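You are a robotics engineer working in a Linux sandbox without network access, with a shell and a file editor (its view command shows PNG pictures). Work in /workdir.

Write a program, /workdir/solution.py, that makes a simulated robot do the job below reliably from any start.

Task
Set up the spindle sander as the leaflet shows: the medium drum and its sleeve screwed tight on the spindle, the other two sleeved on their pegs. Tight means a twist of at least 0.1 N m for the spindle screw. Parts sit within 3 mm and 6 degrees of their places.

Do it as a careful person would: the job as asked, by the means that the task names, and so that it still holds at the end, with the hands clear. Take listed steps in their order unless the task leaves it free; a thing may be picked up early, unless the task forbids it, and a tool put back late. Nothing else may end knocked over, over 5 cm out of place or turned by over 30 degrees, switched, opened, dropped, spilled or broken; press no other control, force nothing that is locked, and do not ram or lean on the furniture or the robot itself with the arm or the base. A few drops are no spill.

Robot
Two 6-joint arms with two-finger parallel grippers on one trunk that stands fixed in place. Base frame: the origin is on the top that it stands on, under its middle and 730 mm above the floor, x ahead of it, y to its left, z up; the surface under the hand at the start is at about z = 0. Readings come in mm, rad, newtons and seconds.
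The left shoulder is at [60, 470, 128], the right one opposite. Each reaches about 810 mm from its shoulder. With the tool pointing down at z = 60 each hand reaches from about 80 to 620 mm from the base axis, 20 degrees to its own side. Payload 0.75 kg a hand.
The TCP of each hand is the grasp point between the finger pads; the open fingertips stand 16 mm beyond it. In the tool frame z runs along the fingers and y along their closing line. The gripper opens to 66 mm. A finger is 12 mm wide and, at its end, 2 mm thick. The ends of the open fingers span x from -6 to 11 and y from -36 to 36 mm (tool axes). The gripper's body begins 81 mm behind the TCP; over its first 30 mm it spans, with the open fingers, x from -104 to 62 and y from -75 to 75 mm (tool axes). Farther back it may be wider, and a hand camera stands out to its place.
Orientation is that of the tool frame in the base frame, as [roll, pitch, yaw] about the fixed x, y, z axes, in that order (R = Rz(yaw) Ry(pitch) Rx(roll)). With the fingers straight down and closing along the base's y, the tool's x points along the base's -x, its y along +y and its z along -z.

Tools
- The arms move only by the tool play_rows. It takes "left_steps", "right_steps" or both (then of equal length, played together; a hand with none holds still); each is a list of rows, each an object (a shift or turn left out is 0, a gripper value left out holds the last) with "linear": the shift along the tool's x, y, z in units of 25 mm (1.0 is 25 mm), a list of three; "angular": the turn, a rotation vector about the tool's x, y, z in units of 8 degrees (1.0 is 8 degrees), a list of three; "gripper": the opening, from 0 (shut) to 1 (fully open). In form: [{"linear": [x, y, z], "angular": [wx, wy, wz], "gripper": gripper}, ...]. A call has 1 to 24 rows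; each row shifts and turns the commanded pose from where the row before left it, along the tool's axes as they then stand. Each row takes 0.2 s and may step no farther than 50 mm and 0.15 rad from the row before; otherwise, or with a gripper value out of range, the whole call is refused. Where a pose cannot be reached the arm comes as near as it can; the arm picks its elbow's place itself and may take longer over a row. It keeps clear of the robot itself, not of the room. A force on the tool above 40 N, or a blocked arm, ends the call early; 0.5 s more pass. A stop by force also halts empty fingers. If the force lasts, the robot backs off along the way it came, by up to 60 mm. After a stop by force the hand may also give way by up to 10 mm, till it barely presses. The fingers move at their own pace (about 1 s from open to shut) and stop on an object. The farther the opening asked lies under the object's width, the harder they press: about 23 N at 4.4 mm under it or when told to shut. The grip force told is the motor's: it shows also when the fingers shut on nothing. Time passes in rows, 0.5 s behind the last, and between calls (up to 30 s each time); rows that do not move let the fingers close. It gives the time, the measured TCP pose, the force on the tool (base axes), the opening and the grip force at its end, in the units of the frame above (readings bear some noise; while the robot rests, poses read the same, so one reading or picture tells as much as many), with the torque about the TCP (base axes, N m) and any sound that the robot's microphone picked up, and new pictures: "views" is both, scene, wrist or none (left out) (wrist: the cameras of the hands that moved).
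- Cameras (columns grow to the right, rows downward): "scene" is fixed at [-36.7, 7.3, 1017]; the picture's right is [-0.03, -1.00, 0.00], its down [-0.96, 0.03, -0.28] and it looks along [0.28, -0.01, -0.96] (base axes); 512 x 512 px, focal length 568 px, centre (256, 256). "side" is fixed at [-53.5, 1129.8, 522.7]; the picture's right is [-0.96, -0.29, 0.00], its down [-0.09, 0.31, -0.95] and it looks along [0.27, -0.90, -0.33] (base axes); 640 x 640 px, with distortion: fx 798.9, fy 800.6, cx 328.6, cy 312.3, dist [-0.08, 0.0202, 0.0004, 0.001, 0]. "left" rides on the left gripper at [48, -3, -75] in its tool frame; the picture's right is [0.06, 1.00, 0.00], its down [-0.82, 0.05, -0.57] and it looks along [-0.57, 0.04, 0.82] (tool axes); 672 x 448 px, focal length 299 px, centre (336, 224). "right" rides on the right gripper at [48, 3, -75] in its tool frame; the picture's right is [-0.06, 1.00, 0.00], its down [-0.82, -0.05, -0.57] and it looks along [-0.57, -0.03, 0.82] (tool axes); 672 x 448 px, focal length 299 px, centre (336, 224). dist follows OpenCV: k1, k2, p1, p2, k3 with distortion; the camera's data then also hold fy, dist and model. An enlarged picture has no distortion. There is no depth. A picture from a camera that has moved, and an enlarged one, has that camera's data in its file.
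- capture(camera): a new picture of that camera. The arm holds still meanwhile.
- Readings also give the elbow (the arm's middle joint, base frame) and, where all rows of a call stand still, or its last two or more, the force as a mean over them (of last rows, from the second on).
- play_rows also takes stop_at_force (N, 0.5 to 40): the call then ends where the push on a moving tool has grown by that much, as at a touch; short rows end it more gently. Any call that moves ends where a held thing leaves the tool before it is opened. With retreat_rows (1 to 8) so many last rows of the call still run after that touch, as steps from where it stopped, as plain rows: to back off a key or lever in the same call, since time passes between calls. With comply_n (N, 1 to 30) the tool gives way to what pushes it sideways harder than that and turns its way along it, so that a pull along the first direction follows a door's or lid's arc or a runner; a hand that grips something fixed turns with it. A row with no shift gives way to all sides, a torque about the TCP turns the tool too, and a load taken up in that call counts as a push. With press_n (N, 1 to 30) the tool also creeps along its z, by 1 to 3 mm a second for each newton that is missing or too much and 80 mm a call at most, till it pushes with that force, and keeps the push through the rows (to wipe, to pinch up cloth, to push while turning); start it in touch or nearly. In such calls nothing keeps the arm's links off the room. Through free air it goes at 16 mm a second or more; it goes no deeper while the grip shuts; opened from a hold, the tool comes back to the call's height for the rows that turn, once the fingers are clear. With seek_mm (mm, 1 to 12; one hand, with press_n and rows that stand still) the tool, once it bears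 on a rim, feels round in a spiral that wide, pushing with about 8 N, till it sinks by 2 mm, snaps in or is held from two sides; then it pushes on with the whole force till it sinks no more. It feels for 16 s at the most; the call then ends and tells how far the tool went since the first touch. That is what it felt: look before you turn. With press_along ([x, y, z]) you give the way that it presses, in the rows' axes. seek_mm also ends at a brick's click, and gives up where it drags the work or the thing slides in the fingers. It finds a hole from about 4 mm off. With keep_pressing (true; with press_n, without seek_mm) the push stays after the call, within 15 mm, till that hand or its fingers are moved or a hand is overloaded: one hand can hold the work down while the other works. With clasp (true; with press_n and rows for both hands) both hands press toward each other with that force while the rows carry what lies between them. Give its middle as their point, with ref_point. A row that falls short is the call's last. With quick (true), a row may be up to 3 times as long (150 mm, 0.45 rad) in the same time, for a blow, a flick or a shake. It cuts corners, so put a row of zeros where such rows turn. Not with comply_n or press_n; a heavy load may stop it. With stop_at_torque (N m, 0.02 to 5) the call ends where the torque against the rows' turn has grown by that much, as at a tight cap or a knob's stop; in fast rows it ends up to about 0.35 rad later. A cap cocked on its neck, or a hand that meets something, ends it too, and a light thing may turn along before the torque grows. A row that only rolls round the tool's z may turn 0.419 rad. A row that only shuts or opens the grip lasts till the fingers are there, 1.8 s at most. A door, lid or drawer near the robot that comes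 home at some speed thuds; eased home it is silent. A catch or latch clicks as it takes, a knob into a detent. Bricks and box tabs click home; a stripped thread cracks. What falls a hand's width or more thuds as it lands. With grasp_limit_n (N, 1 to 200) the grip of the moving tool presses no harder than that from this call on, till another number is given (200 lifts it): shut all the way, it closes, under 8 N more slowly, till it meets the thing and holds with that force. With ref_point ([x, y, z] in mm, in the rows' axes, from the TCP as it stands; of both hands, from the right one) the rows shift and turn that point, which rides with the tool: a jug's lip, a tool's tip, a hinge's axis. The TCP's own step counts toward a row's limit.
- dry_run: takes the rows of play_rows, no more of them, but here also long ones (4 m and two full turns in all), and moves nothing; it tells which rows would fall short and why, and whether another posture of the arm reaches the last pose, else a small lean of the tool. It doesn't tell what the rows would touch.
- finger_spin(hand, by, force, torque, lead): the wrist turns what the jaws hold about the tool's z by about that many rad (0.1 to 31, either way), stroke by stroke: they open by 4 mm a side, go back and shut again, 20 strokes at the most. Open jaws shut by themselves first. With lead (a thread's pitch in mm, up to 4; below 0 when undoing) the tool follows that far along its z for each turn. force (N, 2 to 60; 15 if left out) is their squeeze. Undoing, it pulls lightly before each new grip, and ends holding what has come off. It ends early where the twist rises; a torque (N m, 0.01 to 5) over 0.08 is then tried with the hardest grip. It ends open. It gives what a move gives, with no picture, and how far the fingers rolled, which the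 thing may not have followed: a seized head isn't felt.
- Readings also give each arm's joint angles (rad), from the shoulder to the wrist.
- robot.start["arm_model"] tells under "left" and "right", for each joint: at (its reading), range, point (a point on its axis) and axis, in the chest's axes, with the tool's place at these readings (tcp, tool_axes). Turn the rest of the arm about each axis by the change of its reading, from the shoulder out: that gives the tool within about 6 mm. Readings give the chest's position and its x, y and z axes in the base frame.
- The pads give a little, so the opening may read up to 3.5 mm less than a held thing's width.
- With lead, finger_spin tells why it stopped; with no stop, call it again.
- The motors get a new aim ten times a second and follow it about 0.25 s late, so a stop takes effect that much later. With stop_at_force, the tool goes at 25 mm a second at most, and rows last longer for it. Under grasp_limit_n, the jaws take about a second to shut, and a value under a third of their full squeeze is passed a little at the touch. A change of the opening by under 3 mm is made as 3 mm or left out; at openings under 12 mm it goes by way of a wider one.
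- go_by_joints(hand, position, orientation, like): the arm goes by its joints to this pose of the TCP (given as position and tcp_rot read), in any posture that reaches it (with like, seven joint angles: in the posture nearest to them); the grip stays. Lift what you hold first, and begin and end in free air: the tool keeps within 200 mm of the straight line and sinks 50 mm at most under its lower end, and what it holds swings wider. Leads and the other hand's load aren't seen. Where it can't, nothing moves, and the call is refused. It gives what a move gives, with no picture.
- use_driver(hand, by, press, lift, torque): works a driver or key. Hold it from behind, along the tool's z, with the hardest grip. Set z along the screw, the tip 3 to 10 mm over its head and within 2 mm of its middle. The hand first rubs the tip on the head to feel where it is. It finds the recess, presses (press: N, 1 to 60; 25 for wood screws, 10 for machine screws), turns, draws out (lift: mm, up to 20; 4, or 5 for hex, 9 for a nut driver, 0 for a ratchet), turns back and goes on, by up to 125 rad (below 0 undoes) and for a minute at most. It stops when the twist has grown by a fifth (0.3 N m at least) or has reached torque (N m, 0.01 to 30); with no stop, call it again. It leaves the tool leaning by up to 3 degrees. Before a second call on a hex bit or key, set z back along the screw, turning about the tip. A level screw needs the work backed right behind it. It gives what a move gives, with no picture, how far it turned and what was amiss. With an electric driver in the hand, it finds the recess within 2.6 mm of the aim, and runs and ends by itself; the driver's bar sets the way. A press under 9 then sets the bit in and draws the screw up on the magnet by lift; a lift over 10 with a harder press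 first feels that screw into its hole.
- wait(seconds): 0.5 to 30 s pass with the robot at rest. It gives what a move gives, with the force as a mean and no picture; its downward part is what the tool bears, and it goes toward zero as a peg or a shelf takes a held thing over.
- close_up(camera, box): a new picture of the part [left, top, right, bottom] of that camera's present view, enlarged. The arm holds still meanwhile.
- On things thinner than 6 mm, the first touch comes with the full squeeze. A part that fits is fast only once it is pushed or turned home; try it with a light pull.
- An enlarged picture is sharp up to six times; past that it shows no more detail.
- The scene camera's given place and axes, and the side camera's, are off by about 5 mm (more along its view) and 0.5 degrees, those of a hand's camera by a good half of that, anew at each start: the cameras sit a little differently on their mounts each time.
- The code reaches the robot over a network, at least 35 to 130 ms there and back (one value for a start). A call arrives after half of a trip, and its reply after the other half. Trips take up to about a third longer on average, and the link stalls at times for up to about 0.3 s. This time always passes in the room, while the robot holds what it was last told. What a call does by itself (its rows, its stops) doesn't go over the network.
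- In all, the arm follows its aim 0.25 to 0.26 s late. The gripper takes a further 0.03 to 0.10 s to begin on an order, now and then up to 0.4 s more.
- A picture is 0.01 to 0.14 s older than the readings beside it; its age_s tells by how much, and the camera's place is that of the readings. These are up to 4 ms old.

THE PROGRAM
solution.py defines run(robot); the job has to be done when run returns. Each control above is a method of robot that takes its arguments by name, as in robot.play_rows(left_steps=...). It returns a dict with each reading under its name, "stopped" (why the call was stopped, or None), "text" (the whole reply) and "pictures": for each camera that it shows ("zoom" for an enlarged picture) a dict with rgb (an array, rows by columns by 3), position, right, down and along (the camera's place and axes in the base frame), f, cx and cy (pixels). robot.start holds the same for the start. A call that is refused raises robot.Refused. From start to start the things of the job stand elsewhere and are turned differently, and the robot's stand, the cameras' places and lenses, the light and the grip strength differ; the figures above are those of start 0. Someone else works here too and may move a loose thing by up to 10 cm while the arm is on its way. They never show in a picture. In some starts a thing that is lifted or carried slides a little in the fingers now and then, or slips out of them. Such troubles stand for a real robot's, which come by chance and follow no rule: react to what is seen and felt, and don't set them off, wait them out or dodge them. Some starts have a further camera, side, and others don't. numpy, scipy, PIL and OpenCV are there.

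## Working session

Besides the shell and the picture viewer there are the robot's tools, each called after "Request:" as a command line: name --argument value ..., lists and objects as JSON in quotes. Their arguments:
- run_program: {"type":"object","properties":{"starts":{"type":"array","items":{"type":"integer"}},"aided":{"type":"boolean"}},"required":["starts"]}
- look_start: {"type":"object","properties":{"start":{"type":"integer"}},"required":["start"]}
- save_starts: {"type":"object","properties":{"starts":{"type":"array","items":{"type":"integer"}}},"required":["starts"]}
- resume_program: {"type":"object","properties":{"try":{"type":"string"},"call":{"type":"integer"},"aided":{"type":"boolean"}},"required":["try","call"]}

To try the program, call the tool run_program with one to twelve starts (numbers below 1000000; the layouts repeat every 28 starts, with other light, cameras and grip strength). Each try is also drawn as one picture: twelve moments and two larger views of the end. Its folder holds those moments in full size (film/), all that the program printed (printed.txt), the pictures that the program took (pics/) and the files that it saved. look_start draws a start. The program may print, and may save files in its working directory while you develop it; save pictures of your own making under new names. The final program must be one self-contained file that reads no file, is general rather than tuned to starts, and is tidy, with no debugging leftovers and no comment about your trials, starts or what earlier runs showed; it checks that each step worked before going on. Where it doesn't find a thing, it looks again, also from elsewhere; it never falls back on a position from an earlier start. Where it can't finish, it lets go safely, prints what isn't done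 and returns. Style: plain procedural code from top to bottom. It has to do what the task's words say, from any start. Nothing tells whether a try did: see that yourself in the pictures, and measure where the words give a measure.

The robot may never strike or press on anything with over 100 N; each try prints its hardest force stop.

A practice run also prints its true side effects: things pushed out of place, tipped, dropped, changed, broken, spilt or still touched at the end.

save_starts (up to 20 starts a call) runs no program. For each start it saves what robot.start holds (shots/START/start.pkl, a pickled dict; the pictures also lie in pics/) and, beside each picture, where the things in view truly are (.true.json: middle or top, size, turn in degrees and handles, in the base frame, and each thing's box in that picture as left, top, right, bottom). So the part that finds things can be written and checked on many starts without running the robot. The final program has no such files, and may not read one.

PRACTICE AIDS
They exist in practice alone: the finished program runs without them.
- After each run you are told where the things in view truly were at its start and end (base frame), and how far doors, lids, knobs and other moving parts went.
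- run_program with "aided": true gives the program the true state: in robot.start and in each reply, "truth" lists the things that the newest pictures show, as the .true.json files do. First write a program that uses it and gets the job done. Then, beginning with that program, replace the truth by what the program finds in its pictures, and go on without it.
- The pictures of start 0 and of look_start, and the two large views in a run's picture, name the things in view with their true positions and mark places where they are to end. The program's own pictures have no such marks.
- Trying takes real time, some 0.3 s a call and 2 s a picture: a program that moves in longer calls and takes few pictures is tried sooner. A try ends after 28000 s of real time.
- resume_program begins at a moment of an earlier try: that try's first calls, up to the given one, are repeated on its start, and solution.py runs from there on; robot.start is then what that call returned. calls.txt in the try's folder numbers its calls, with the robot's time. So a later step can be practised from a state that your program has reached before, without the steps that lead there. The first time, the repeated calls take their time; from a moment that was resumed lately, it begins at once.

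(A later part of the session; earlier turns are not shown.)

```bash
cd /workdir && cat src/a_const.py src/b_geom.py src/c_edges.py
```

```text
"""Sets up the spindle sander as its leaflet shows.

The scene camera maps the bench. Each arm is then calibrated against the sander, and every part is
picked and fitted by matching its known outline in the hand's camera. Lengths are in mm and angles in
rad. A pose is a 4 x 4 matrix in the base frame. A part's origin is the middle of its lower end, with z
along its axis. The sander's origin is where the spindle meets the table's top, with x toward the pegs.
"""
from types import SimpleNamespace as Record

import cv2
import numpy as np
from scipy.optimize import least_squares
from scipy.spatial.transform import Rotation

UP = np.array([0.0, 0.0, 1.0])
DEG = np.pi / 180

# The arms.
HANDS = ('left', 'right')
SIDE = {'left': 1, 'right': -1}
SHOULDER = {'left': np.array([60.0, 470.0, 128.0]), 'right': np.array([60.0, -470.0, 128.0])}
UPPER_ARM, FOREARM, HAND_LENGTH, ELBOW_BEND = 305.94, 300.0, 199.7, 0.1974
JOINT_LOW = np.array([-1.6, -1.2, 0.42, -2.6, 0.3, -2.95])
JOINT_HIGH = np.array([2.2, 1.15, 2.8, 2.6, 2.12, 2.95])
JOINT_SWEEP = np.array([500, 500, 400, 250, 250, 250])
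RUN_UP = np.array([0.017, -0.03, -0.03, -0.024, 0.02, 0.02])
FULL_OPENING, PAD_GIVE = 66.0, 0.4
FINGER_TIP = np.array([3.0, 0.0, 16.2])
PARKED = np.array([170.0, 0.0, 200.0])
OFFSET_DOUBT = np.array([0.015, 0.02, 0.03, 0.04, 0.04, 0.04])
MOUNT_DOUBT = np.array([0.004, 0.006, 0.004])
SANDER_DOUBT = np.array([10, 10, 2, 0.03, 0.03, 0.03])

# The hand's shape. A finger's sections: way back from its end, its span in x and its faces beyond the opening.
FINGER_SECTIONS = ((0, -2, 8, 0, 2), (12, -6, 10, 1, 8), (25, -11, 13, 2, 14), (40, -16, 16, 4, 21),
                   (58, -20, 20, 4, 29), (78, -24, 24, 4, 36))
HAND_BLOCKS = (((-24, -75, -111), (24, 75, -81), (3, 7, 2)), ((32, -20, -100), (66, 20, -66), (3, 3, 2)),
               ((-110, -25, -135), (-45, 25, -96), (4, 3, 2)), ((-40, -40, -175), (40, 40, -125), (3, 3, 2)))
LINK_RADIUS, POLE_RADIUS = 50.0, 45.0
FINGER_END_POINTS, SURFACES = 16, 4
HEADINGS = np.arange(0, 360, 15) * DEG

# The sander.
TABLE_HALF = (85.0, 80.0)
HOLE_RADIUS, HOLE_FLOOR = 31.0, -8.0
SPINDLE_RADIUS, SPINDLE_TOP, DRUM_TOP = 6.35, 70.5, 67.0
PLATE_TOP, PLATE_END, PLATE_HALF, SANDER_FOOT = -55.0, 180.0, 69.5, -69.5
LARGE_PEG, SMALL_PEG, PEG_TOP = (138.5, 32.5), (138.5, -45.2), -6.0
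LARGE_PAD, SMALL_PAD = 30.4, 17.3

# The board that the things stand on.
BOARD_HALF, BOARD_TOP, STUB_HEIGHT = (160.0, 400.0), 12.0, 8.0
FIXTURES = (((60, -398, 0), (140, -282, 72)), ((70, -370, 0), (130, -310, 232)))
LEAFLET_FOOT, LEAFLET_LEAN, LEAFLET = (190, -45, -12), 25 * DEG, ((0, -330, 0), (150, 330, 310))

# The parts, in the leaflet's order. r, bore and h: radii and height. rim and mouth: their chamfers. The tool's
# point pad grips the axis at the height grip. On the sander a part enters at the level entry and rests at
# seat, while the fingers stay above the level stop.
TALL = dict(pad=(3, 0, 8), grip=57.5, stop=PLATE_TOP, squeeze=8)
DRUM = dict(TALL, bore=6.9, h=70.0, rim=2.0, mouth=1.0, colour='black')
SLEEVE = dict(TALL, h=69.0, rim=0.3, mouth=0.4)
FLAT = dict(pad=FINGER_TIP, rim=0.8, mouth=0.8, squeeze=200)
PARTS = {
    'washer': Record(**dict(FLAT, rim=0.8, mouth=1.0), r=21.5, bore=6.85, h=5.0, colour='steel', grip=-0.5,
                     seat=(0, 0, HOLE_FLOOR), entry=SPINDLE_TOP, stop=-5.0),
    'medium drum': Record(**DRUM, r=19.05, seat=(0, 0, HOLE_FLOOR + 5), entry=SPINDLE_TOP),
    'medium sleeve': Record(**SLEEVE, r=21.5, bore=19.6, colour='red', seat=(0, 0, HOLE_FLOOR + 5), entry=DRUM_TOP),
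    'throat ring': Record(**FLAT, r=30.0, bore=23.0, h=8.0, colour='yellow', grip=2.5,
                          seat=(0, 0, HOLE_FLOOR), entry=DRUM_TOP, stop=0.0),
    'clamp disc': Record(**FLAT, r=17.0, bore=3.4, h=9.0, colour='brass', grip=2.5,
                         seat=(0, 0, DRUM_TOP), entry=SPINDLE_TOP, stop=DRUM_TOP),
    'screw': Record(pad=(4, 0, 13), r=5.5, bore=0.0, h=24.0, rim=0.7, mouth=0.0, colour='steel', grip=21.4, squeeze=200,
                    seat=(0, 0, DRUM_TOP + 9 - 20), entry=DRUM_TOP + 9, stop=DRUM_TOP + 15),
    'large drum': Record(**DRUM, r=25.4, seat=(*LARGE_PEG, PLATE_TOP), entry=PEG_TOP),
    'small drum': Record(**DRUM, r=12.7, seat=(*SMALL_PEG, PLATE_TOP), entry=PEG_TOP),
    'large sleeve': Record(**SLEEVE, r=27.85, bore=25.95, colour='brown', seat=(*LARGE_PEG, PLATE_TOP),
                           entry=PLATE_TOP + 70),
    'small sleeve': Record(**SLEEVE, r=15.15, bore=13.25, colour='blue', seat=(*SMALL_PEG, PLATE_TOP),
                           entry=PLATE_TOP + 70),
}
SHANK_RADIUS, SHANK_LENGTH, THREAD_LEAD = 2.9, 20.0, 1.0


# ---------------------------------------------------------------- poses and kinematics

def turn(vector):
    return cv2.Rodrigues(np.asarray(vector, float))[0]


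def turn_vector(matrix):
    return Rotation.from_matrix(matrix).as_rotvec()


def frame(axes=np.eye(3), origin=(0, 0, 0)):
    pose = np.eye(4)
    pose[:3, :3], pose[:3, 3] = axes, origin
    return pose


def invert(pose):
    return frame(pose[:3, :3].T, -pose[:3, :3].T @ pose[:3, 3])


def nudge(step):
    """The pose of a small shift and turn, given as six numbers."""
    return frame(turn(step[3:6]), step[:3])


def shifted(pose, shift):
    return frame(pose[:3, :3], pose[:3, 3] + shift)


def carry(pose, points):
    return np.asarray(points, float) @ pose[:3, :3].T + pose[:3, 3]


def unit(vector):
    return vector / (np.linalg.norm(vector, axis=-1, keepdims=True) + 1e-12)


def angle_between(a, b):
    return np.arccos(np.clip(unit(a) @ unit(b), -1, 1))


def swing(a, b):
    """The shortest turn that takes direction a to direction b."""
    return turn(unit(np.cross(a, b) + [1e-9, 0, 0]) * angle_between(a, b))


def about_z(angle):
    c, s = np.cos(angle), np.sin(angle)
    return np.array([[c, -s, 0], [s, c, 0], [0, 0, 1]])


def about_y(angle):
    c, s = np.cos(angle), np.sin(angle)
    return np.array([[c, 0, s], [0, 1, 0], [-s, 0, c]])


def pointing_down(heading, lean=0.0):
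    """Tool axes with the camera looking toward the heading and the fingers leaning the same way."""
    return about_z(heading) @ about_y(np.pi - lean)


def elbow_of(hand, q):
    return SHOULDER[hand] + about_z(-SIDE[hand] * q[0]) @ about_y(q[1] + ELBOW_BEND) @ (UPPER_ARM * UP)


def tool_of(hand, q):
    s = -SIDE[hand]
    forearm = about_z(s * q[0]) @ about_y(q[1] + q[2])
    axes = forearm @ about_z(s * q[3]) @ about_y(q[4]) @ about_z(s * q[5])
    return frame(axes, elbow_of(hand, q) + FOREARM * forearm[:, 2] + HAND_LENGTH * axes[:, 2])


def joints_of(hand, tool):
    """Joint angles for a tool pose, elbow up; the arm is stretched toward a pose that is too far."""
    s = -SIDE[hand]
    wrist = tool[:3, 3] - HAND_LENGTH * tool[:3, 2] - SHOULDER[hand]
    span = np.clip(np.linalg.norm(wrist), 50, UPPER_ARM + FOREARM - 1e-6)
    heading = np.arctan2(wrist[1], wrist[0])
    upper = np.arctan2(np.hypot(wrist[0], wrist[1]), wrist[2]) - np.arccos(
        (UPPER_ARM ** 2 + span ** 2 - FOREARM ** 2) / (2 * UPPER_ARM * span))
    bend = np.arccos((span ** 2 - UPPER_ARM ** 2 - FOREARM ** 2) / (2 * UPPER_ARM * FOREARM))
    m = (about_z(heading) @ about_y(upper + bend)).T @ tool[:3, :3]
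    return np.array([s * heading, upper - ELBOW_BEND, bend + ELBOW_BEND, s * np.arctan2(m[1, 2], m[0, 2]),
                     np.arccos(np.clip(m[2, 2], -1, 1)), s * np.arctan2(m[2, 1], -m[2, 0])])


def joint_room(q):
    """How far the joint nearest to its limit is from it."""
    return min((q - JOINT_LOW).min(), (JOINT_HIGH - q).min())


def heading_from(hand, point):
    return np.arctan2(point[1] - SHOULDER[hand][1], point[0] - SHOULDER[hand][0])


# ---------------------------------------------------------------- outlines: rows of point and tangent

def line_edges(a, b, count):
    a, b = np.array(a, float), np.array(b, float)
    steps = (np.arange(count)[:, None] + 0.5) / count
    return np.c_[a + steps * (b - a), np.tile(unit(b - a), (count, 1))]


def circle_edges(centre, radius, count):
    angles = (np.arange(count) + 0.5) * 2 * np.pi / count
    c, s = np.cos(angles), np.sin(angles)
    return np.c_[centre + radius * np.c_[c, s, 0 * c], -s, c, 0 * c]


def flank_edges(centre, radius, low, high, eye, count):
    """The two straight sides of an upright cylinder as they show from the eye."""
    dx, dy = eye[0] - centre[0], eye[1] - centre[1]
    if np.hypot(dx, dy) < radius + 1:
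        return np.zeros((0, 6))
    angles = np.arctan2(dy, dx) + np.array([-1, 1]) * np.arccos(radius / np.hypot(dx, dy))
    feet = np.array(centre[:2]) + radius * np.c_[np.cos(angles), np.sin(angles)]
    return np.vstack([line_edges([*foot, low], [*foot, high], count) for foot in feet])


def behind_cylinder(points, eye, radius, low, high):
    """Which points an upright cylinder about the z axis hides from the eye."""
    ray = eye - points
    rise = np.where(np.abs(ray[:, 2]) < 1e-6, 1e-6, ray[:, 2])
    ends = np.sort(np.c_[low - points[:, 2], high - points[:, 2]] / rise[:, None], axis=1)
    first, last = np.maximum(ends[:, 0], 0), np.minimum(ends[:, 1], 1)
    nearest = -(points[:, :2] * ray[:, :2]).sum(1) / ((ray[:, :2] ** 2).sum(1) + 1e-9)
    closest = points[:, :2] + np.clip(nearest, first, last)[:, None] * ray[:, :2]
    return (first < last) & (np.linalg.norm(closest, axis=1) < radius)


def rim_edges(profile, eye, count):
    """Where the circles of a turned profile, given as (radius, z) corners, are outline from the eye."""
    profile = np.array(profile, float)
    faces = np.diff(profile, axis=0)
    found = []
    for (radius, z), before, after in zip(profile[1:-1], faces[:-1], faces[1:]):
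        edges = circle_edges([0, 0, z], radius, count)
        ray = eye - edges[:, :3]
        outward = (ray[:, :2] * edges[:, :2]).sum(1) / radius
        facing = [face[1] * outward - face[0] * ray[:, 2] for face in (before, after)]
        found.append(edges[facing[0] * facing[1] < 0])
    return np.vstack(found)


def screw_edges(eye):
    part = PARTS['screw']
    shank = np.vstack([rim_edges([(0, 0), (SHANK_RADIUS - part.rim, 0), (SHANK_RADIUS, part.rim),
                                  (SHANK_RADIUS, SHANK_LENGTH)], eye, 24),
                       flank_edges((0, 0), SHANK_RADIUS, 1, SHANK_LENGTH - 0.5, eye, 16)])
    head = np.vstack([rim_edges([(0, SHANK_LENGTH), (part.r, SHANK_LENGTH), (part.r, part.h - 1.3),
                                 (part.r - 1.3, part.h), (0, part.h)], eye, 28),
                      flank_edges((0, 0), part.r, SHANK_LENGTH, part.h - 1.3, eye, 2)])
    return np.vstack([shank[~behind_cylinder(shank[:, :3], eye, part.r + 0.2, SHANK_LENGTH, part.h)],
                      head[~behind_cylinder(head[:, :3], eye, SHANK_RADIUS + 0.2, 0, SHANK_LENGTH)]])


def part_edges(name, eye):
    """A part's outline and the mouth of its bore as they show from the eye, in the part's frame."""
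    if name == 'screw':
        return screw_edges(eye)
    p = PARTS[name]
    edges = [rim_edges([(0, 0), (p.r - p.rim, 0), (p.r, p.rim), (p.r, p.h - p.rim), (p.r - p.rim, p.h), (0, p.h)],
                       eye, 56),
             flank_edges((0, 0), p.r, p.rim, p.h - p.rim, eye, max(1, int(p.h / 4)))]
    if not -5 < eye[2] < p.h + 5:
        near, far = (p.h - p.mouth, p.mouth) if eye[2] > 0 else (p.mouth, p.h - p.mouth)
        bore = circle_edges([0, 0, far], p.bore, int(20 + p.bore))
        through = bore[:, :2] + (eye[:2] - bore[:, :2]) * (near - far) / (eye[2] - far)
        edges += [circle_edges([0, 0, near], p.bore, int(12 + p.bore)),
                  bore[np.linalg.norm(through, axis=1) < p.bore - 0.5]]
    if name == 'washer':
        face = circle_edges([0, 0, p.h if eye[2] > 0 else 0], p.r - p.rim, 56)
        edges.append(face[face[:, :2] @ eye[:2] > p.r ** 2])
    return np.vstack(edges)


def sander_edges(eye, fitted=()):
    """The sander's sharp edges that show from the eye while the named parts are on it."""
    a, b = TABLE_HALF
    edges = []
    for s in (-1, 1):
        z = HOLE_FLOOR if s * eye[0] > a else 0
        edges.append(line_edges([s * a, -b, z], [s * a, b, z], 24))
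        z = HOLE_FLOOR if s * eye[1] > b else 0
        edges.append(line_edges([-a, s * b, z], [a, s * b, z], 24))
    hole = circle_edges([0, 0, 0], HOLE_RADIUS, 44)
    edges.append(hole[((eye[:2] - hole[:, :2]) * hole[:, :2]).sum(1) > -HOLE_RADIUS * 35])
    if 'medium drum' not in fitted:
        edges.append(circle_edges([0, 0, SPINDLE_TOP - 0.5], 3.15, 14))
    low = [circle_edges([*LARGE_PEG, PLATE_TOP], LARGE_PAD, 36), circle_edges([*SMALL_PEG, PLATE_TOP], SMALL_PAD, 26)]
    if eye[0] < PLATE_END:
        low.append(line_edges([PLATE_END, -62, PLATE_TOP - 1], [PLATE_END, 62, PLATE_TOP - 1], 14))
    for s in (-1, 1):
        if s * eye[1] < PLATE_HALF:
            low.append(line_edges([90, s * PLATE_HALF, PLATE_TOP - 1], [172, s * PLATE_HALF, PLATE_TOP - 1], 9))
    low = np.vstack(low)
    through = low[:, :2] + (eye[:2] - low[:, :2]) * (HOLE_FLOOR / 2 - low[:, 2:3]) / (eye[2] - low[:, 2:3])
    edges = np.vstack(edges + [low[(np.abs(through) > np.add(TABLE_HALF, 4)).any(1)]])
    posts = [((0, 0), SPINDLE_RADIUS, HOLE_FLOOR, SPINDLE_TOP - 3), (LARGE_PEG, SPINDLE_RADIUS, PLATE_TOP, PEG_TOP),
             (SMALL_PEG, SPINDLE_RADIUS, PLATE_TOP, PEG_TOP)]
    posts += [(p.seat[:2], p.r, p.seat[2], p.seat[2] + p.h) for p in map(PARTS.get, fitted) if p.h > 30]
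    for (x, y), radius, bottom, top in posts:
        edges = edges[~behind_cylinder(edges[:, :3] - [x, y, 0], eye - [x, y, 0], radius + 1, bottom, top)]
    return edges


def finger_corners(opening, side):
    """The line that bounds a finger in its hand's camera: outer edge, tip and inner edge, in tool axes."""
    y = opening / 2 + np.array([15.9, 1.1, 0, 0, 3.5])
    return np.c_[[13.6, 8, 8, -2, -14.4], side * y, [-13.6, 16.4, 16.4, 16.2, -18.8]]


def finger_edges(opening):
    corners = [finger_corners(opening, side) for side in (-1, 1)]
    return np.vstack([line_edges(c[i], c[i + 1], count) for c in corners for i, count in ((0, 14), (2, 8), (3, 14))])


# ---------------------------------------------------------------- matching outlines to pictures

def project(pic, points):
    """Pixels of points given in the camera's frame."""
    return points[..., :2] / np.maximum(points[..., 2:], 1e-3) * pic.f + pic.centre


def project_edges(pic, pose, edges):
    """Pixels and unit tangents of a thing's edges, for its pose in the camera's frame."""
    pixels = project(pic, carry(pose, edges[:, :3]))
    return pixels, unit(project(pic, carry(pose, edges[:, :3] + 0.1 * edges[:, 3:])) - pixels)


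def in_sight(pic, points, held=True):
    """Which points, in the camera's frame, lie in the picture and behind neither fingers nor held part."""
    pixels = np.round(np.clip(project(pic, points), -1e4, 1e4)).astype(int)
    rows, columns = pic.free.shape
    seen = (points[:, 2] > 20) & (pixels >= 0).all(1) & (pixels < [columns, rows]).all(1)
    seen[seen] = pic.free[pixels[seen, 1], pixels[seen, 0]]
    if held and pic.held is not None:
        part, back = PARTS[pic.held[0]], invert(pic.held[1])
        seen &= ~behind_cylinder(carry(back, points), back[:3, 3], part.r + 1.5, -1, part.h + 1)
    return seen


def visible_edges(pic, pose, outline, held=True):
    edges = outline(invert(pose)[:3, 3])
    return edges[in_sight(pic, carry(pose, edges[:, :3]), held)]


def sample(image, pixels):
    return cv2.remap(image, pixels.astype(np.float32), None, cv2.INTER_LINEAR, borderMode=cv2.BORDER_REPLICATE)


def search_across(pic, pixels, tangents, reach):
    """For each pixel the normal, the way along it to the clearest colour step, and that step's size."""
    normals = tangents[:, ::-1] * [1, -1]
    offsets = np.arange(-reach - 1.5, reach + 1.6, 0.5)
    grid = pixels[:, None] + offsets[None, :, None] * normals[:, None]
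    profile = sum(sample(pic.image, grid + k * tangents[:, None]) for k in (-1.2, 0, 1.2)) / 3
    step = np.linalg.norm(profile[:, 4:] - profile[:, :-4], axis=2)
    before, here, after = step[:, :-2], step[:, 1:-1], step[:, 2:]
    offsets = offsets[3:-3]
    peaks = here * (here >= before) * (here >= after)
    best = np.argmax(np.sqrt(peaks) * np.exp(-0.5 * (offsets / reach) ** 2), axis=1)
    a, b, c, size = (values[np.arange(len(best)), best] for values in (before, here, after, peaks))
    return normals, offsets[best] + 0.25 * np.clip((a - c) / np.minimum(a - 2 * b + c, -1e-6), -1, 1), size


def fit_outline(pic, pose, outline, doubt, reaches=(6, 4, 3, 2), held=True):
    """Refines a pose in the camera's frame. doubt gives the leeway of its six numbers, in its own axes.

    Returns the pose, the share of the visible outline that lies on an edge, and how many points do.
    """
    start, share, count = pose, 0.0, 0
    stiffness = np.diag(1 / np.square(doubt))
    for reach in reaches:
        edges = visible_edges(pic, pose, outline, held)
        if len(edges) < 12:
            return pose, 0.0, 0
        pixels, tangents = project_edges(pic, pose, edges)
        normals, offsets, size = search_across(pic, pixels, tangents, reach)
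        goal = (pixels * normals).sum(1) + offsets
        trust = np.clip((size - 3) / 12, 0, 1)
        for width in (reach / 2, reach / 3, reach / 4, reach / 4):
            points = carry(pose, edges[:, :3])
            miss = (project(pic, points) * normals).sum(1) - goal
            depth = points[:, 2:]
            slope = np.c_[normals, -(points[:, :2] * normals).sum(1) / depth[:, 0]] * pic.f / depth @ pose[:3, :3]
            jacobian = np.c_[slope, np.cross(edges[:, :3], slope)]
            weight = trust / (1 + (miss / width) ** 2) ** 2
            strayed = invert(start) @ pose
            pull = stiffness @ np.r_[strayed[:3, 3], turn_vector(strayed[:3, :3])]
            pose = pose @ nudge(-np.linalg.solve(jacobian.T @ (weight[:, None] * jacobian) + stiffness,
                                                 jacobian.T @ (weight * miss) + pull))
        count = int(((np.abs(miss) < 1.0) & (size > 5)).sum())
        share = count / len(edges)
    return pose, share, count


def edge_maps(pic):
    """For eight directions, how clearly the picture shows an edge that runs that way."""
    if pic.maps is None:
        image = cv2.GaussianBlur(pic.image, (0, 0), 1.2)
        across, down = cv2.Sobel(image, -1, 1, 0) / 8, cv2.Sobel(image, -1, 0, 1) / 8
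        xx, xy, yy = (across * across).sum(2), (across * down).sum(2), (down * down).sum(2)
        slopes = [np.sqrt(np.maximum(s * s * xx - 2 * s * c * xy + c * c * yy, 0))
                  for c, s in zip(np.cos(np.arange(8) * np.pi / 8), np.sin(np.arange(8) * np.pi / 8))]
        maps = np.array([np.clip(slopes[i] - slopes[(i + 4) % 8] - 0.5, 0, None) for i in range(8)], np.float32)
        pic.maps = np.pad(maps / (maps + 3) * pic.free, ((0, 0), (1, 1), (1, 1)))
    return pic.maps


def edge_support(pic, pixels, tangents, shifts):
    """The mean edge clarity under the pixels for each of the shifts."""
    maps = edge_maps(pic)
    way = np.round(np.arctan2(tangents[:, 1], tangents[:, 0]) / np.pi * 8).astype(int) % 8
    at = np.round(pixels).astype(int)[None] + shifts[:, None] + 1
    columns, rows = np.clip(at[..., 0], 0, maps.shape[2] - 1), np.clip(at[..., 1], 0, maps.shape[1] - 1)
    return maps[way[None], rows, columns].mean(1)


def slide_outline(pic, poses, outline, reach, held=True):
    """Slides each candidate pose over the picture by up to reach pixels; returns the best match."""
    steps = np.arange(-(reach // 2) * 2, reach + 1, 2).astype(int)
    shifts = np.stack(np.meshgrid(steps, steps), -1).reshape(-1, 2)
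    best, found = -1.0, poses[0]
    for pose in poses:
        edges = visible_edges(pic, pose, outline, held)
        if len(edges) < 12:
            continue
        support = edge_support(pic, *project_edges(pic, pose, edges), shifts)
        support *= 1 - 0.1 * (shifts ** 2).sum(1) / reach ** 2
        if support.max() > best:
            middle = carry(pose, edges[:, :3].mean(0))
            moved = middle + np.append(shifts[support.argmax()] * middle[2] / pic.f, 0)
            best, found = support.max(), shifted(pose, moved - middle)
    return found


def variants(pose, centre, scales=(1,), turns=((0, 0, 0),)):
    """A pose moved along the line of sight to its centre and turned about that centre, in its own axes."""
    middle = carry(pose, centre)
    return [shifted(pose @ frame(turn(v), centre - turn(v) @ centre), (scale - 1) * middle)
            for scale in scales for v in turns]


def as_picture(raw):
    """A picture ready for matching, with its camera's pose as told."""
    u, _, v = np.linalg.svd(np.array([raw['right'], raw['down'], raw['along']], float).T)
    rgb = np.ascontiguousarray(raw['rgb'])
    free = np.zeros(rgb.shape[:2], bool)
    free[3:-3, 3:-3] = True
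    gain = np.clip(110 / max(np.percentile(rgb, 70), 1), 1, 2.5)
    return Record(rgb=rgb, image=cv2.GaussianBlur(rgb.astype(np.float32), (0, 0), 0.7) * np.float32(gain),
                  f=raw['f'], centre=np.array([raw['cx'], raw['cy']]) - 0.5, view=frame(u @ v, raw['position']),
                  free=free, held=None, maps=None)


def mask_fingers(pic, mount, opening):
    mask = np.zeros(pic.free.shape, np.uint8)
    for side in (-1, 1):
        c = project(pic, carry(invert(mount), finger_corners(opening, side)))
        below = c[4] + 8 * (c[4] - c[3])
        polygon = np.vstack([c, below, [side * 6000, below[1]], [side * 6000, c[0, 1]]])
        cv2.fillPoly(mask, [polygon.round().astype(np.int32)], 1)
    margin = 2 * int(2 + pic.f / 200) + 1
    pic.free &= cv2.dilate(mask, np.ones((margin, margin), np.uint8)) == 0


def nominal_mount(hand):
    s = SIDE[hand]
    u, _, v = np.linalg.svd(np.array([[0.0597 * s, 0.9982, 0], [-0.8167, 0.0488 * s, -0.575],
                                      [-0.574, 0.0343 * s, 0.818]]).T)
    return frame(u @ v, [47.5, -3.0 * s, -75.3])
```

```bash
cd /workdir && cat src/d_arm.py src/e_room.py src/f_look.py
```

```text
# ---------------------------------------------------------------- moving an arm

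def new_arm(robot, hand):
    """An arm's state. q and aim are joint angles as read and as commanded; offsets make q the true ones."""
    arm = Record(robot=robot, hand=hand, camera=as_picture(robot.start['pictures'][hand]), mount=nominal_mount(hand),
                 offsets=np.zeros(6), trim=np.zeros(6), held=None, grasp=None)
    take_readings(arm, robot.start)
    arm.aim = arm.q.copy()
    return arm


def take_readings(arm, reply):
    DBG.t, DBG.reply = reply['t'], reply  #DBG
    arm.q = np.delete(reply[arm.hand + '_joint angles'], 2)
    arm.width = reply[arm.hand + '_grip_width']
    arm.force = np.array(reply[arm.hand + '_wrist_force'])
    arm.stopped = reply.get('stopped')


def tool_now(arm):
    return tool_of(arm.hand, arm.q + arm.offsets)


def tool_aimed(arm):
    """Where the tool would be if it had followed its last order."""
    return tool_of(arm.hand, arm.aim - arm.trim + arm.offsets)


def rows_between(a, b):
    """Rows that take the commanded pose from a to b within the limits of a row."""
    step = invert(a) @ b
    spin = turn_vector(step[:3, :3])
    count = int(max(np.linalg.norm(step[:3, 3]) / 49, np.linalg.norm(spin) / 0.148)) + 1
    return [{'linear': (turn(spin * i / count).T @ step[:3, 3] / count / 25).tolist(),
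             'angular': (spin / count / DEG / 8).tolist()} for i in range(count)]


def follow(arm, path, opening=None, **options):
    """Moves through a list of true joint vectors. Returns whether the move ran to its end."""
    rows = []
    for q in path:
        aim = q - arm.offsets + arm.trim
        rows += rows_between(tool_of(arm.hand, arm.aim), tool_of(arm.hand, aim))
        arm.aim = aim
    if opening is not None:
        rows[0]['gripper'] = float(np.clip(opening / FULL_OPENING, 0, 1))
    for first in range(0, len(rows), 24):
        take_readings(arm, arm.robot.play_rows(**{arm.hand + '_steps': rows[first:first + 24]}, **options))
        if arm.stopped:
            log('STOP', DBG.t, arm.hand, arm.stopped)  #DBG
            arm.aim = arm.q.copy()
            return False
    return True


def eased(length, step):
    """Fractions of a way in steps of at most the given size, slower at both ends."""
    ramp = np.linspace(0, 1, int(1.35 * length / step) + 2)[1:]
    return ramp - 0.35 * np.sin(2 * np.pi * ramp) / (2 * np.pi)


def straight_path(hand, start, goal, step):
    spin, shift = turn_vector(start[:3, :3].T @ goal[:3, :3]), goal[:3, 3] - start[:3, 3]
    return [joints_of(hand, frame(start[:3, :3] @ turn(f * spin), start[:3, 3] + f * shift))
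            for f in eased(max(np.linalg.norm(shift), 200 * np.linalg.norm(spin)), step)]


def joint_path(corners, step):
    """Eased steps through the corners of a way in joint space."""
    corners = np.array(corners)
    marks = np.r_[0, np.cumsum(np.linalg.norm(np.diff(corners, axis=0) * JOINT_SWEEP, axis=1) + 1e-6)]
    return np.transpose([np.interp(eased(marks[-1], step) * marks[-1], marks, joint) for joint in corners.T])


def go_straight(arm, goal, step=20, **options):
    return follow(arm, straight_path(arm.hand, tool_aimed(arm), goal, step), **options)


def come_down(arm, goal, gain=0.7):
    """Reaches a pose in free air and learns how far the joints lag there.

    Each joint arrives from beyond the play of its friction, and in the direction that it needs to go on
    downward. That makes the lag repeatable.
    """
    q, above = joints_of(arm.hand, goal), shifted(goal, 20 * UP)
    back = joints_of(arm.hand, above) - q
    back = np.where(np.abs(back) > 0.008, np.sign(back), np.sign(RUN_UP)) * np.clip(np.abs(back), np.abs(RUN_UP), 0.12)
    start = tool_aimed(arm)
    if np.linalg.norm(start[:3, 3] - goal[:3, 3]) > 36:
        path = straight_path(arm.hand, start, above, 18)
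    else:
        path = [(arm.aim - arm.trim + arm.offsets + q + back) / 2]
    if not follow(arm, path + [q + share * back for share in (1, 1, 0.85, 0.55, 0.25, 0.07, 0)]):
        return False
    arm.trim = np.clip(arm.trim + gain * (arm.aim - arm.trim - arm.q), -0.06, 0.06)
    return True


def set_opening(arm, opening, **options):
    rows = [{'gripper': float(np.clip(opening / FULL_OPENING, 0, 1))}, {}]
    take_readings(arm, arm.robot.play_rows(**{arm.hand + '_steps': rows}, **options))


# ---------------------------------------------------------------- keeping clear

def box(pose, low, high):
    low, high = np.array(low, float), np.array(high, float)
    return pose @ frame(origin=(low + high) / 2), (high - low) / 2, False


def cylinder(pose, radius, low, high):
    return pose @ frame(origin=(0, 0, (low + high) / 2)), np.array([radius, radius, (high - low) / 2]), True


def seat_pose(sander, name, level=None):
    x, y, z = PARTS[name].seat
    return sander @ frame(origin=(x, y, z if level is None else level))


def solids_of(cell, arm=None, but=None):
    """Everything that stands on the bench, as boxes and cylinders, apart from the named part."""
    sander, board = cell.sander, cell.board
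    found = [box(np.eye(4), (-500, -900, -50), (1200, 900, 0)),
             box(board, (*np.negative(BOARD_HALF), -BOARD_TOP), (*BOARD_HALF, 0)),
             box(sander, (*np.negative(TABLE_HALF), SANDER_FOOT), (*TABLE_HALF, 0)),
             box(sander, (0, -PLATE_HALF, SANDER_FOOT), (PLATE_END, PLATE_HALF, PLATE_TOP)),
             cylinder(sander, SPINDLE_RADIUS, 0, SPINDLE_TOP),
             cylinder(np.eye(4), POLE_RADIUS, 0, 900)]
    found += [cylinder(sander @ frame(origin=(*peg, 0)), SPINDLE_RADIUS, PLATE_TOP, PEG_TOP)
              for peg in (LARGE_PEG, SMALL_PEG)]
    found += [box(board, low, high) for low, high in FIXTURES]
    found.append(box(board @ frame(about_y(LEAFLET_LEAN), LEAFLET_FOOT), *LEAFLET))
    for name, part in PARTS.items():
        if name in cell.fitted:
            found.append(cylinder(seat_pose(sander, name), part.r, 0, part.h))
        elif name != but and cell.parts.get(name) is not None:
            found.append(cylinder(cell.parts[name], part.r + 3, 0, part.h))
    found += [cylinder(tool_now(other), 120, -350, 20) for other in cell.arms if arm and other is not arm]
    return Record(back=np.array([invert(pose) for pose, _, _ in found]), half=np.array([s[1] for s in found]),
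                  round=np.array([s[2] for s in found]))


def distances(solids, points):
    """The distance of each point from each solid, below zero inside it."""
    local = np.abs(np.asarray(points) @ solids.back[:, :3, :3].transpose(0, 2, 1) + solids.back[:, None, :3, 3])
    local[solids.round, :, 0] = np.linalg.norm(local[solids.round, :, :2], axis=2)
    local[solids.round, :, 1] = 0
    beyond = local - solids.half[:, None]
    return np.linalg.norm(np.maximum(beyond, 0), axis=2) + np.minimum(beyond.max(2), 0)


def hand_shape(opening, held=None, grasp=None):
    """Points of the hand and of what it holds, in tool axes, each with the room that it needs."""
    points = [(x, side * (opening / 2 + y), FINGER_TIP[2] - back, min(back / 6, 6))
              for back, low, high, inner, outer in FINGER_SECTIONS
              for side in (-1, 1) for x in (low, high) for y in (inner, outer)]
    for low, high, counts in HAND_BLOCKS:
        grid = np.meshgrid(*[np.linspace(*span) for span in zip(low, high, counts)], [8])
        points += list(np.stack(grid, -1).reshape(-1, 4))
    if held:
        part = PARTS[held]
        rims = np.vstack([circle_edges([0, 0, z], part.r, 10)[:, :3] for z in (0, part.h / 2, part.h)])
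        points += list(np.c_[carry(grasp, rims), np.zeros(len(rims))])
    return np.array(points)


def room_to(solids, hand, q, shape):
    """The room left between each solid and each point of an arm that stands at these true joint angles."""
    tool = tool_of(hand, q)
    links = np.linspace(carry(tool, [0, 0, -HAND_LENGTH]), elbow_of(hand, q), 6)
    return distances(solids, np.vstack([carry(tool, shape[:, :3]), links])) - np.r_[shape[:, 3], [LINK_RADIUS] * 6]


def clearance(solids, hand, q, shape):
    return room_to(solids, hand, q, shape).min()


def raised(q, angle):
    """Joint angles with the arm swung up about its shoulder and the hand's slant kept as far as it can be."""
    return np.clip(q + [0, -angle, 0, 0, angle * np.cos(q[3]), 0], np.minimum(q, JOINT_LOW), np.maximum(q, JOINT_HIGH))


def travel(cell, arm, goal, opening=None):
    """Takes the tool through free air to a pose, by the lowest way that keeps well clear."""
    solids = solids_of(cell, arm, arm.held)
    shape = hand_shape(max(arm.width, opening or 0), arm.held, arm.grasp)
    first, last = arm.aim - arm.trim + arm.offsets, joints_of(arm.hand, goal)
    ends = [clearance(solids, arm.hand, q, shape) for q in (first, last)]
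    best, way = -np.inf, None
    for a, b in sorted(np.ndindex(5, 5), key=sum):
        path = joint_path([first, raised(first, 0.11 * a), raised(last, 0.11 * b), last], 25 if arm.held else 38)
        spare = min(clearance(solids, arm.hand, q, shape) - min(
            25, *(end - 2 + 0.1 * np.linalg.norm((q - at) * JOINT_SWEEP) for end, at in zip(ends, (first, last))))
            for q in path)
        if spare > best:
            best, way = spare, path
        if spare >= 0:
            break
    log('travel', arm.hand, a, b, round(best, 1), np.round(ends))  #DBG
    return follow(arm, way, opening)


def park(cell, arm):
    goal = frame(pointing_down(0), SHOULDER[arm.hand] + PARKED)
    if np.linalg.norm(tool_now(arm)[:3, 3] - goal[:3, 3]) > 30:
        travel(cell, arm, goal, FULL_OPENING)


# ---------------------------------------------------------------- looking through a hand's camera

def enlarged(robot, camera, whole, around=None, radius=0):
    """A picture free of distortion, enlarged to a ball given in the camera's frame if there is one."""
    size = np.array(whole.free.shape[::-1])
    half, middle = size / 2, size / 2
    if around is not None:
        half = half * np.clip(radius * whole.f / around[2] / half[1], 1 / 5.5, 1)
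        middle = np.clip(project(whole, around), half, size - half)
    corners = np.r_[middle - half, middle + half].round().astype(int).tolist()
    return as_picture(robot.close_up(camera=camera, box=corners)['pictures']['zoom'])


def snap(arm, around=None, radius=0):
    """A picture from the hand's camera with the fingers masked."""
    pic = enlarged(arm.robot, arm.hand, arm.camera, around, radius)
    pic.view = tool_now(arm) @ arm.mount
    pic.bare = pic.free.copy()
    mask_fingers(pic, arm.mount, arm.width)
    return pic


def find_sander(cell, pic, expected, reach):
    """The sander's pose as a picture shows it, searched within reach pixels of the expected one, or None."""
    def outline(eye):
        return sander_edges(eye, cell.fitted)

    guess = invert(pic.view) @ expected
    if reach > 40:
        turns = [(0, 0, a * DEG) for a in (-7, -3.5, 0, 3.5, 7)]
        guess = slide_outline(pic, variants(guess, np.zeros(3), (0.93, 1, 1.07), turns), outline, reach)
        guess = fit_outline(pic, guess, outline, [20, 20, 20, 0.08, 0.08, 0.08], (12, 10, 8, 6))[0]
    elif reach:
        guess = slide_outline(pic, [guess], outline, reach)
    pose, share, count = fit_outline(pic, guess, outline, [5, 5, 5] + [0.02 if reach > 40 else 0.005] * 3)
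    log('  sander', show('sander', pic, [(pose, outline, True)] + ([(pic.held[1], lambda e: part_edges(pic.held[0], e), False)] if pic.held else [])), round(share, 2), count, (pic.view @ pose)[:3, 3] - expected[:3, 3], turn_vector((pic.view @ pose)[:3, :3] @ expected[:3, :3].T) / DEG)  #DBG
    return pic.view @ pose if share > 0.55 and count > 30 else None


def fit_mount(arm, pic):
    """How far the camera sits off its nominal mount, in six numbers, from the fingers' outline, or None."""
    bare = Record(**{**vars(pic), 'free': pic.bare, 'maps': None})
    edges, tip = finger_edges(arm.width), frame(origin=FINGER_TIP)
    edges[:, :3] -= FINGER_TIP
    guess = slide_outline(bare, [invert(nominal_mount(arm.hand)) @ tip], lambda eye: edges, 20)
    pose, share, _ = fit_outline(bare, guess, lambda eye: edges, [4, 4, 4, 0.008, 0.008, 0.008], (8, 6, 4, 3, 2))
    if share < .85: log('  mount', show('mount', bare, [(pose, lambda eye: edges, True)]), round(share, 2), (tip @ invert(pose))[:3, 3])  #DBG
    step = invert(nominal_mount(arm.hand)) @ tip @ invert(pose)
    return np.r_[step[:3, 3], turn_vector(step[:3, :3])] if share > 0.6 else None


def calibration_poses(cell, arm, count):
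    """Tool poses that show the sander from well apart."""
    solids, shape, choices = solids_of(cell, arm), hand_shape(FULL_OPENING), []
    middle = carry(cell.sander, [30, 0, 0])
    for heading in heading_from(arm.hand, middle) + np.arange(-120, 121, 20) * DEG:
        for slant in np.array([12, 25, 38, 50, 58]) * DEG:
            axes = pointing_down(heading, slant - 35 * DEG)
            eye = middle + 235 * np.array([-np.cos(heading) * np.tan(slant), -np.sin(heading) * np.tan(slant), 1])
            q = joints_of(arm.hand, frame(axes, eye - axes @ arm.mount[:3, 3]))
            if joint_room(q) > 0.05 and clearance(solids, arm.hand, q, shape) > 40:
                choices.append((slant, q))
    steep = max(40 * DEG, min(slant for slant, _ in choices) + 10 * DEG)
    choices = [q for slant, q in choices if slant < steep]
    chosen = [min(choices, key=lambda q: abs(q[5]) + abs(q[3]))]
    while len(chosen) < count:
        chosen.append(max(choices, key=lambda q: min(np.linalg.norm((q - c) * [2, 2, 2, 2, 2, 1]) for c in chosen)))
    return [tool_of(arm.hand, q) for q in chosen[:1] + sorted(chosen[1:], key=lambda q: q[5])]


def solve_calibration(cell, views, mounts, start):
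    """The joint offsets, camera mounts and sander pose that best explain the views taken so far."""
    doubt = np.r_[OFFSET_DOUBT, MOUNT_DOUBT, OFFSET_DOUBT, MOUNT_DOUBT, SANDER_DOUBT]

    def apply(x):
        for arm, part in zip(cell.arms, (x * doubt)[:18].reshape(2, 9)):
            arm.offsets = part[:6]
            arm.mount = frame(turn(part[6:]), FINGER_TIP - turn(part[6:]) @ FINGER_TIP) @ mounts[arm.hand]
        cell.sander = start @ nudge((x * doubt)[18:])

    def residuals(x):
        apply(x)
        errors = [invert(cell.sander) @ tool_of(arm.hand, q + arm.offsets) @ arm.mount @ seen for arm, q, seen in views]
        return np.concatenate([x] + [np.r_[e[:3, 3] / 0.8, turn_vector(e[:3, :3]) / 0.005] for e in errors])

    found = least_squares(residuals, np.zeros(24), loss='soft_l1', f_scale=2, ftol=1e-4)
    apply(found.x)
    if len(views) in (5, 10): log('  calib', (found.x * doubt)[:18] / DEG, cell.sander[:3, 3], cell.sander[:2, 2] / DEG, 'worst', np.abs(found.fun[24:]).reshape(-1, 6).max(1))  #DBG


def calibrate(cell):
    """Looks at the sander with each hand. Returns whether both saw it often enough."""
    views, mounts, start = [], {arm.hand: arm.mount for arm in cell.arms}, cell.sander
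    for arm in cell.arms[::-1]:
        steps, seen = [], 0
        for goal in calibration_poses(cell, arm, 5):
            travel(cell, arm, goal, FULL_OPENING)
            pic = snap(arm)
            steps += [step for step in [fit_mount(arm, pic)] if step is not None]
            sander = find_sander(cell, pic, cell.sander, 90 if seen < 2 else 44)
            if steps:
                mounts[arm.hand] = nominal_mount(arm.hand) @ nudge(np.median(steps, axis=0))
            if sander is not None:
                seen += 1
                views.append((arm, arm.q, invert(pic.view) @ sander))
                solve_calibration(cell, views, mounts, start)
        park(cell, arm)
        if seen < 2:
            return False
    return True


def fit_part(pic, name, guess, doubt, reach, width=None):
    """A part's pose in the camera's frame and the share of its outline that fits, searched within reach mm.

    With a width, the part is the one in the fingers, which squeeze a soft part out of round.
    """
    part, held = PARTS[name], width is None
    middle = np.array([0, 0, part.h / 2])
    oval = np.array([1, 1 if held or part.h < 30 else min(1, (width + PAD_GIVE) / 2 / part.r), 1])

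    def outline(eye):
        return part_edges(name, eye / oval + middle) * np.tile(oval, 2) - np.r_[middle, 0, 0, 0]

    DBG.outline = lambda e: outline(e - middle) + np.r_[middle, 0, 0, 0]  #DBG
    pose = guess @ frame(origin=middle)
    pixel = pic.f / max(pose[2, 3], 40)
    if reach:
        turns = [np.eye(3)[axis] * sign * doubt[3 + axis] for axis in (0, 1) for sign in (-1, 1)
                 if doubt[3 + axis] > 0.05]
        scales = 1 + np.linspace(-1, 1, 3) * min(reach, doubt[2], 6) / max(pose[2, 3], 40)
        pose = slide_outline(pic, variants(pose, np.zeros(3), scales, [np.zeros(3)] + turns), outline,
                             int(np.clip(reach * pixel, 4, 70)), held)
    first = np.clip(1.5 * pixel, 4, 10)
    pose, share, _ = fit_outline(pic, pose, outline, doubt, (first, 0.7 * first, 0.5 * first, 2, 2), held)
    return pose @ frame(origin=-middle), share


def find_part(arm, name, expected, reach):
    """A loose part's pose from a close look at where it is expected, or None."""
    part = PARTS[name]
    middle = carry(invert(tool_now(arm) @ arm.mount) @ expected, [0, 0, part.h / 2])
    pic = snap(arm, middle, np.hypot(part.r, part.h / 2) + reach + 6)
    slant = abs(expected[2, 2])
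    doubt = [reach / 2 + 2] * 3 + ([0.01, 0.01] if slant > 0.97 else [0.12, 0.1 if slant > 0.3 else 0.02]) + [0.001]
    pose, share = fit_part(pic, name, invert(pic.view) @ expected, doubt, reach)
    log('  part', name, show('part', pic, [(pose, lambda e: part_edges(name, e), True)]), round(share, 2), carry(pic.view @ pose, [0, 0, part.h / 2]), carry(pic.view @ pose, [0, 0, part.h / 2]) - carry(expected, [0, 0, part.h / 2]), (pic.view @ pose)[:3, 2])  #DBG
    return pic.view @ pose if share > 0.55 else None


def measure_grasp(arm):
    """Measures from a close look how the held part sits in the fingers. Returns whether it was seen there."""
    name, part = arm.held, PARTS[arm.held]
    guess = invert(arm.mount) @ arm.grasp
    pic = snap(arm, carry(guess, [0, 0, part.h * 0.6]), np.hypot(part.r, part.h / 2) + 8)
    for doubt, reach in (([1.5, 0.4, 1.5, 0.01, 0.015, 0.001], 3), ([5, 0.4, 5, 0.01, 0.2, 0.001], 14)):
        pose, share = fit_part(pic, name, guess, doubt, reach, arm.width)
        log('  held', name, show('held', pic, [(pose, DBG.outline, False)]), round(share, 2), (invert(guess) @ pose)[:3, 3], turn_vector((invert(guess) @ pose)[:3, :3]) / DEG, 'y', carry(arm.mount @ pose, [0, 0, PARTS[name].grip])[1].round(2))  #DBG
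        if share > 0.5:
            arm.grasp = arm.mount @ pose
            return True
    return False


def grasp_unchanged(arm, pic):
    """Whether a picture shows the held part where it was measured."""
    known = invert(arm.mount) @ arm.grasp
    pose, share = fit_part(pic, arm.held, known, [1, 0.4, 1, 0.01, 0.03, 0.001], 3, arm.width)
    ends = [[0, 0, 0], [0, 0, PARTS[arm.held].h]]
    moved = np.abs(project(pic, carry(pose, ends)) - project(pic, carry(known, ends))).max()
    if not (share > 0.45 and moved < 1.8): log('  changed', round(share, 2), round(moved, 1))  #DBG
    return share > 0.45 and moved < 1.8
```

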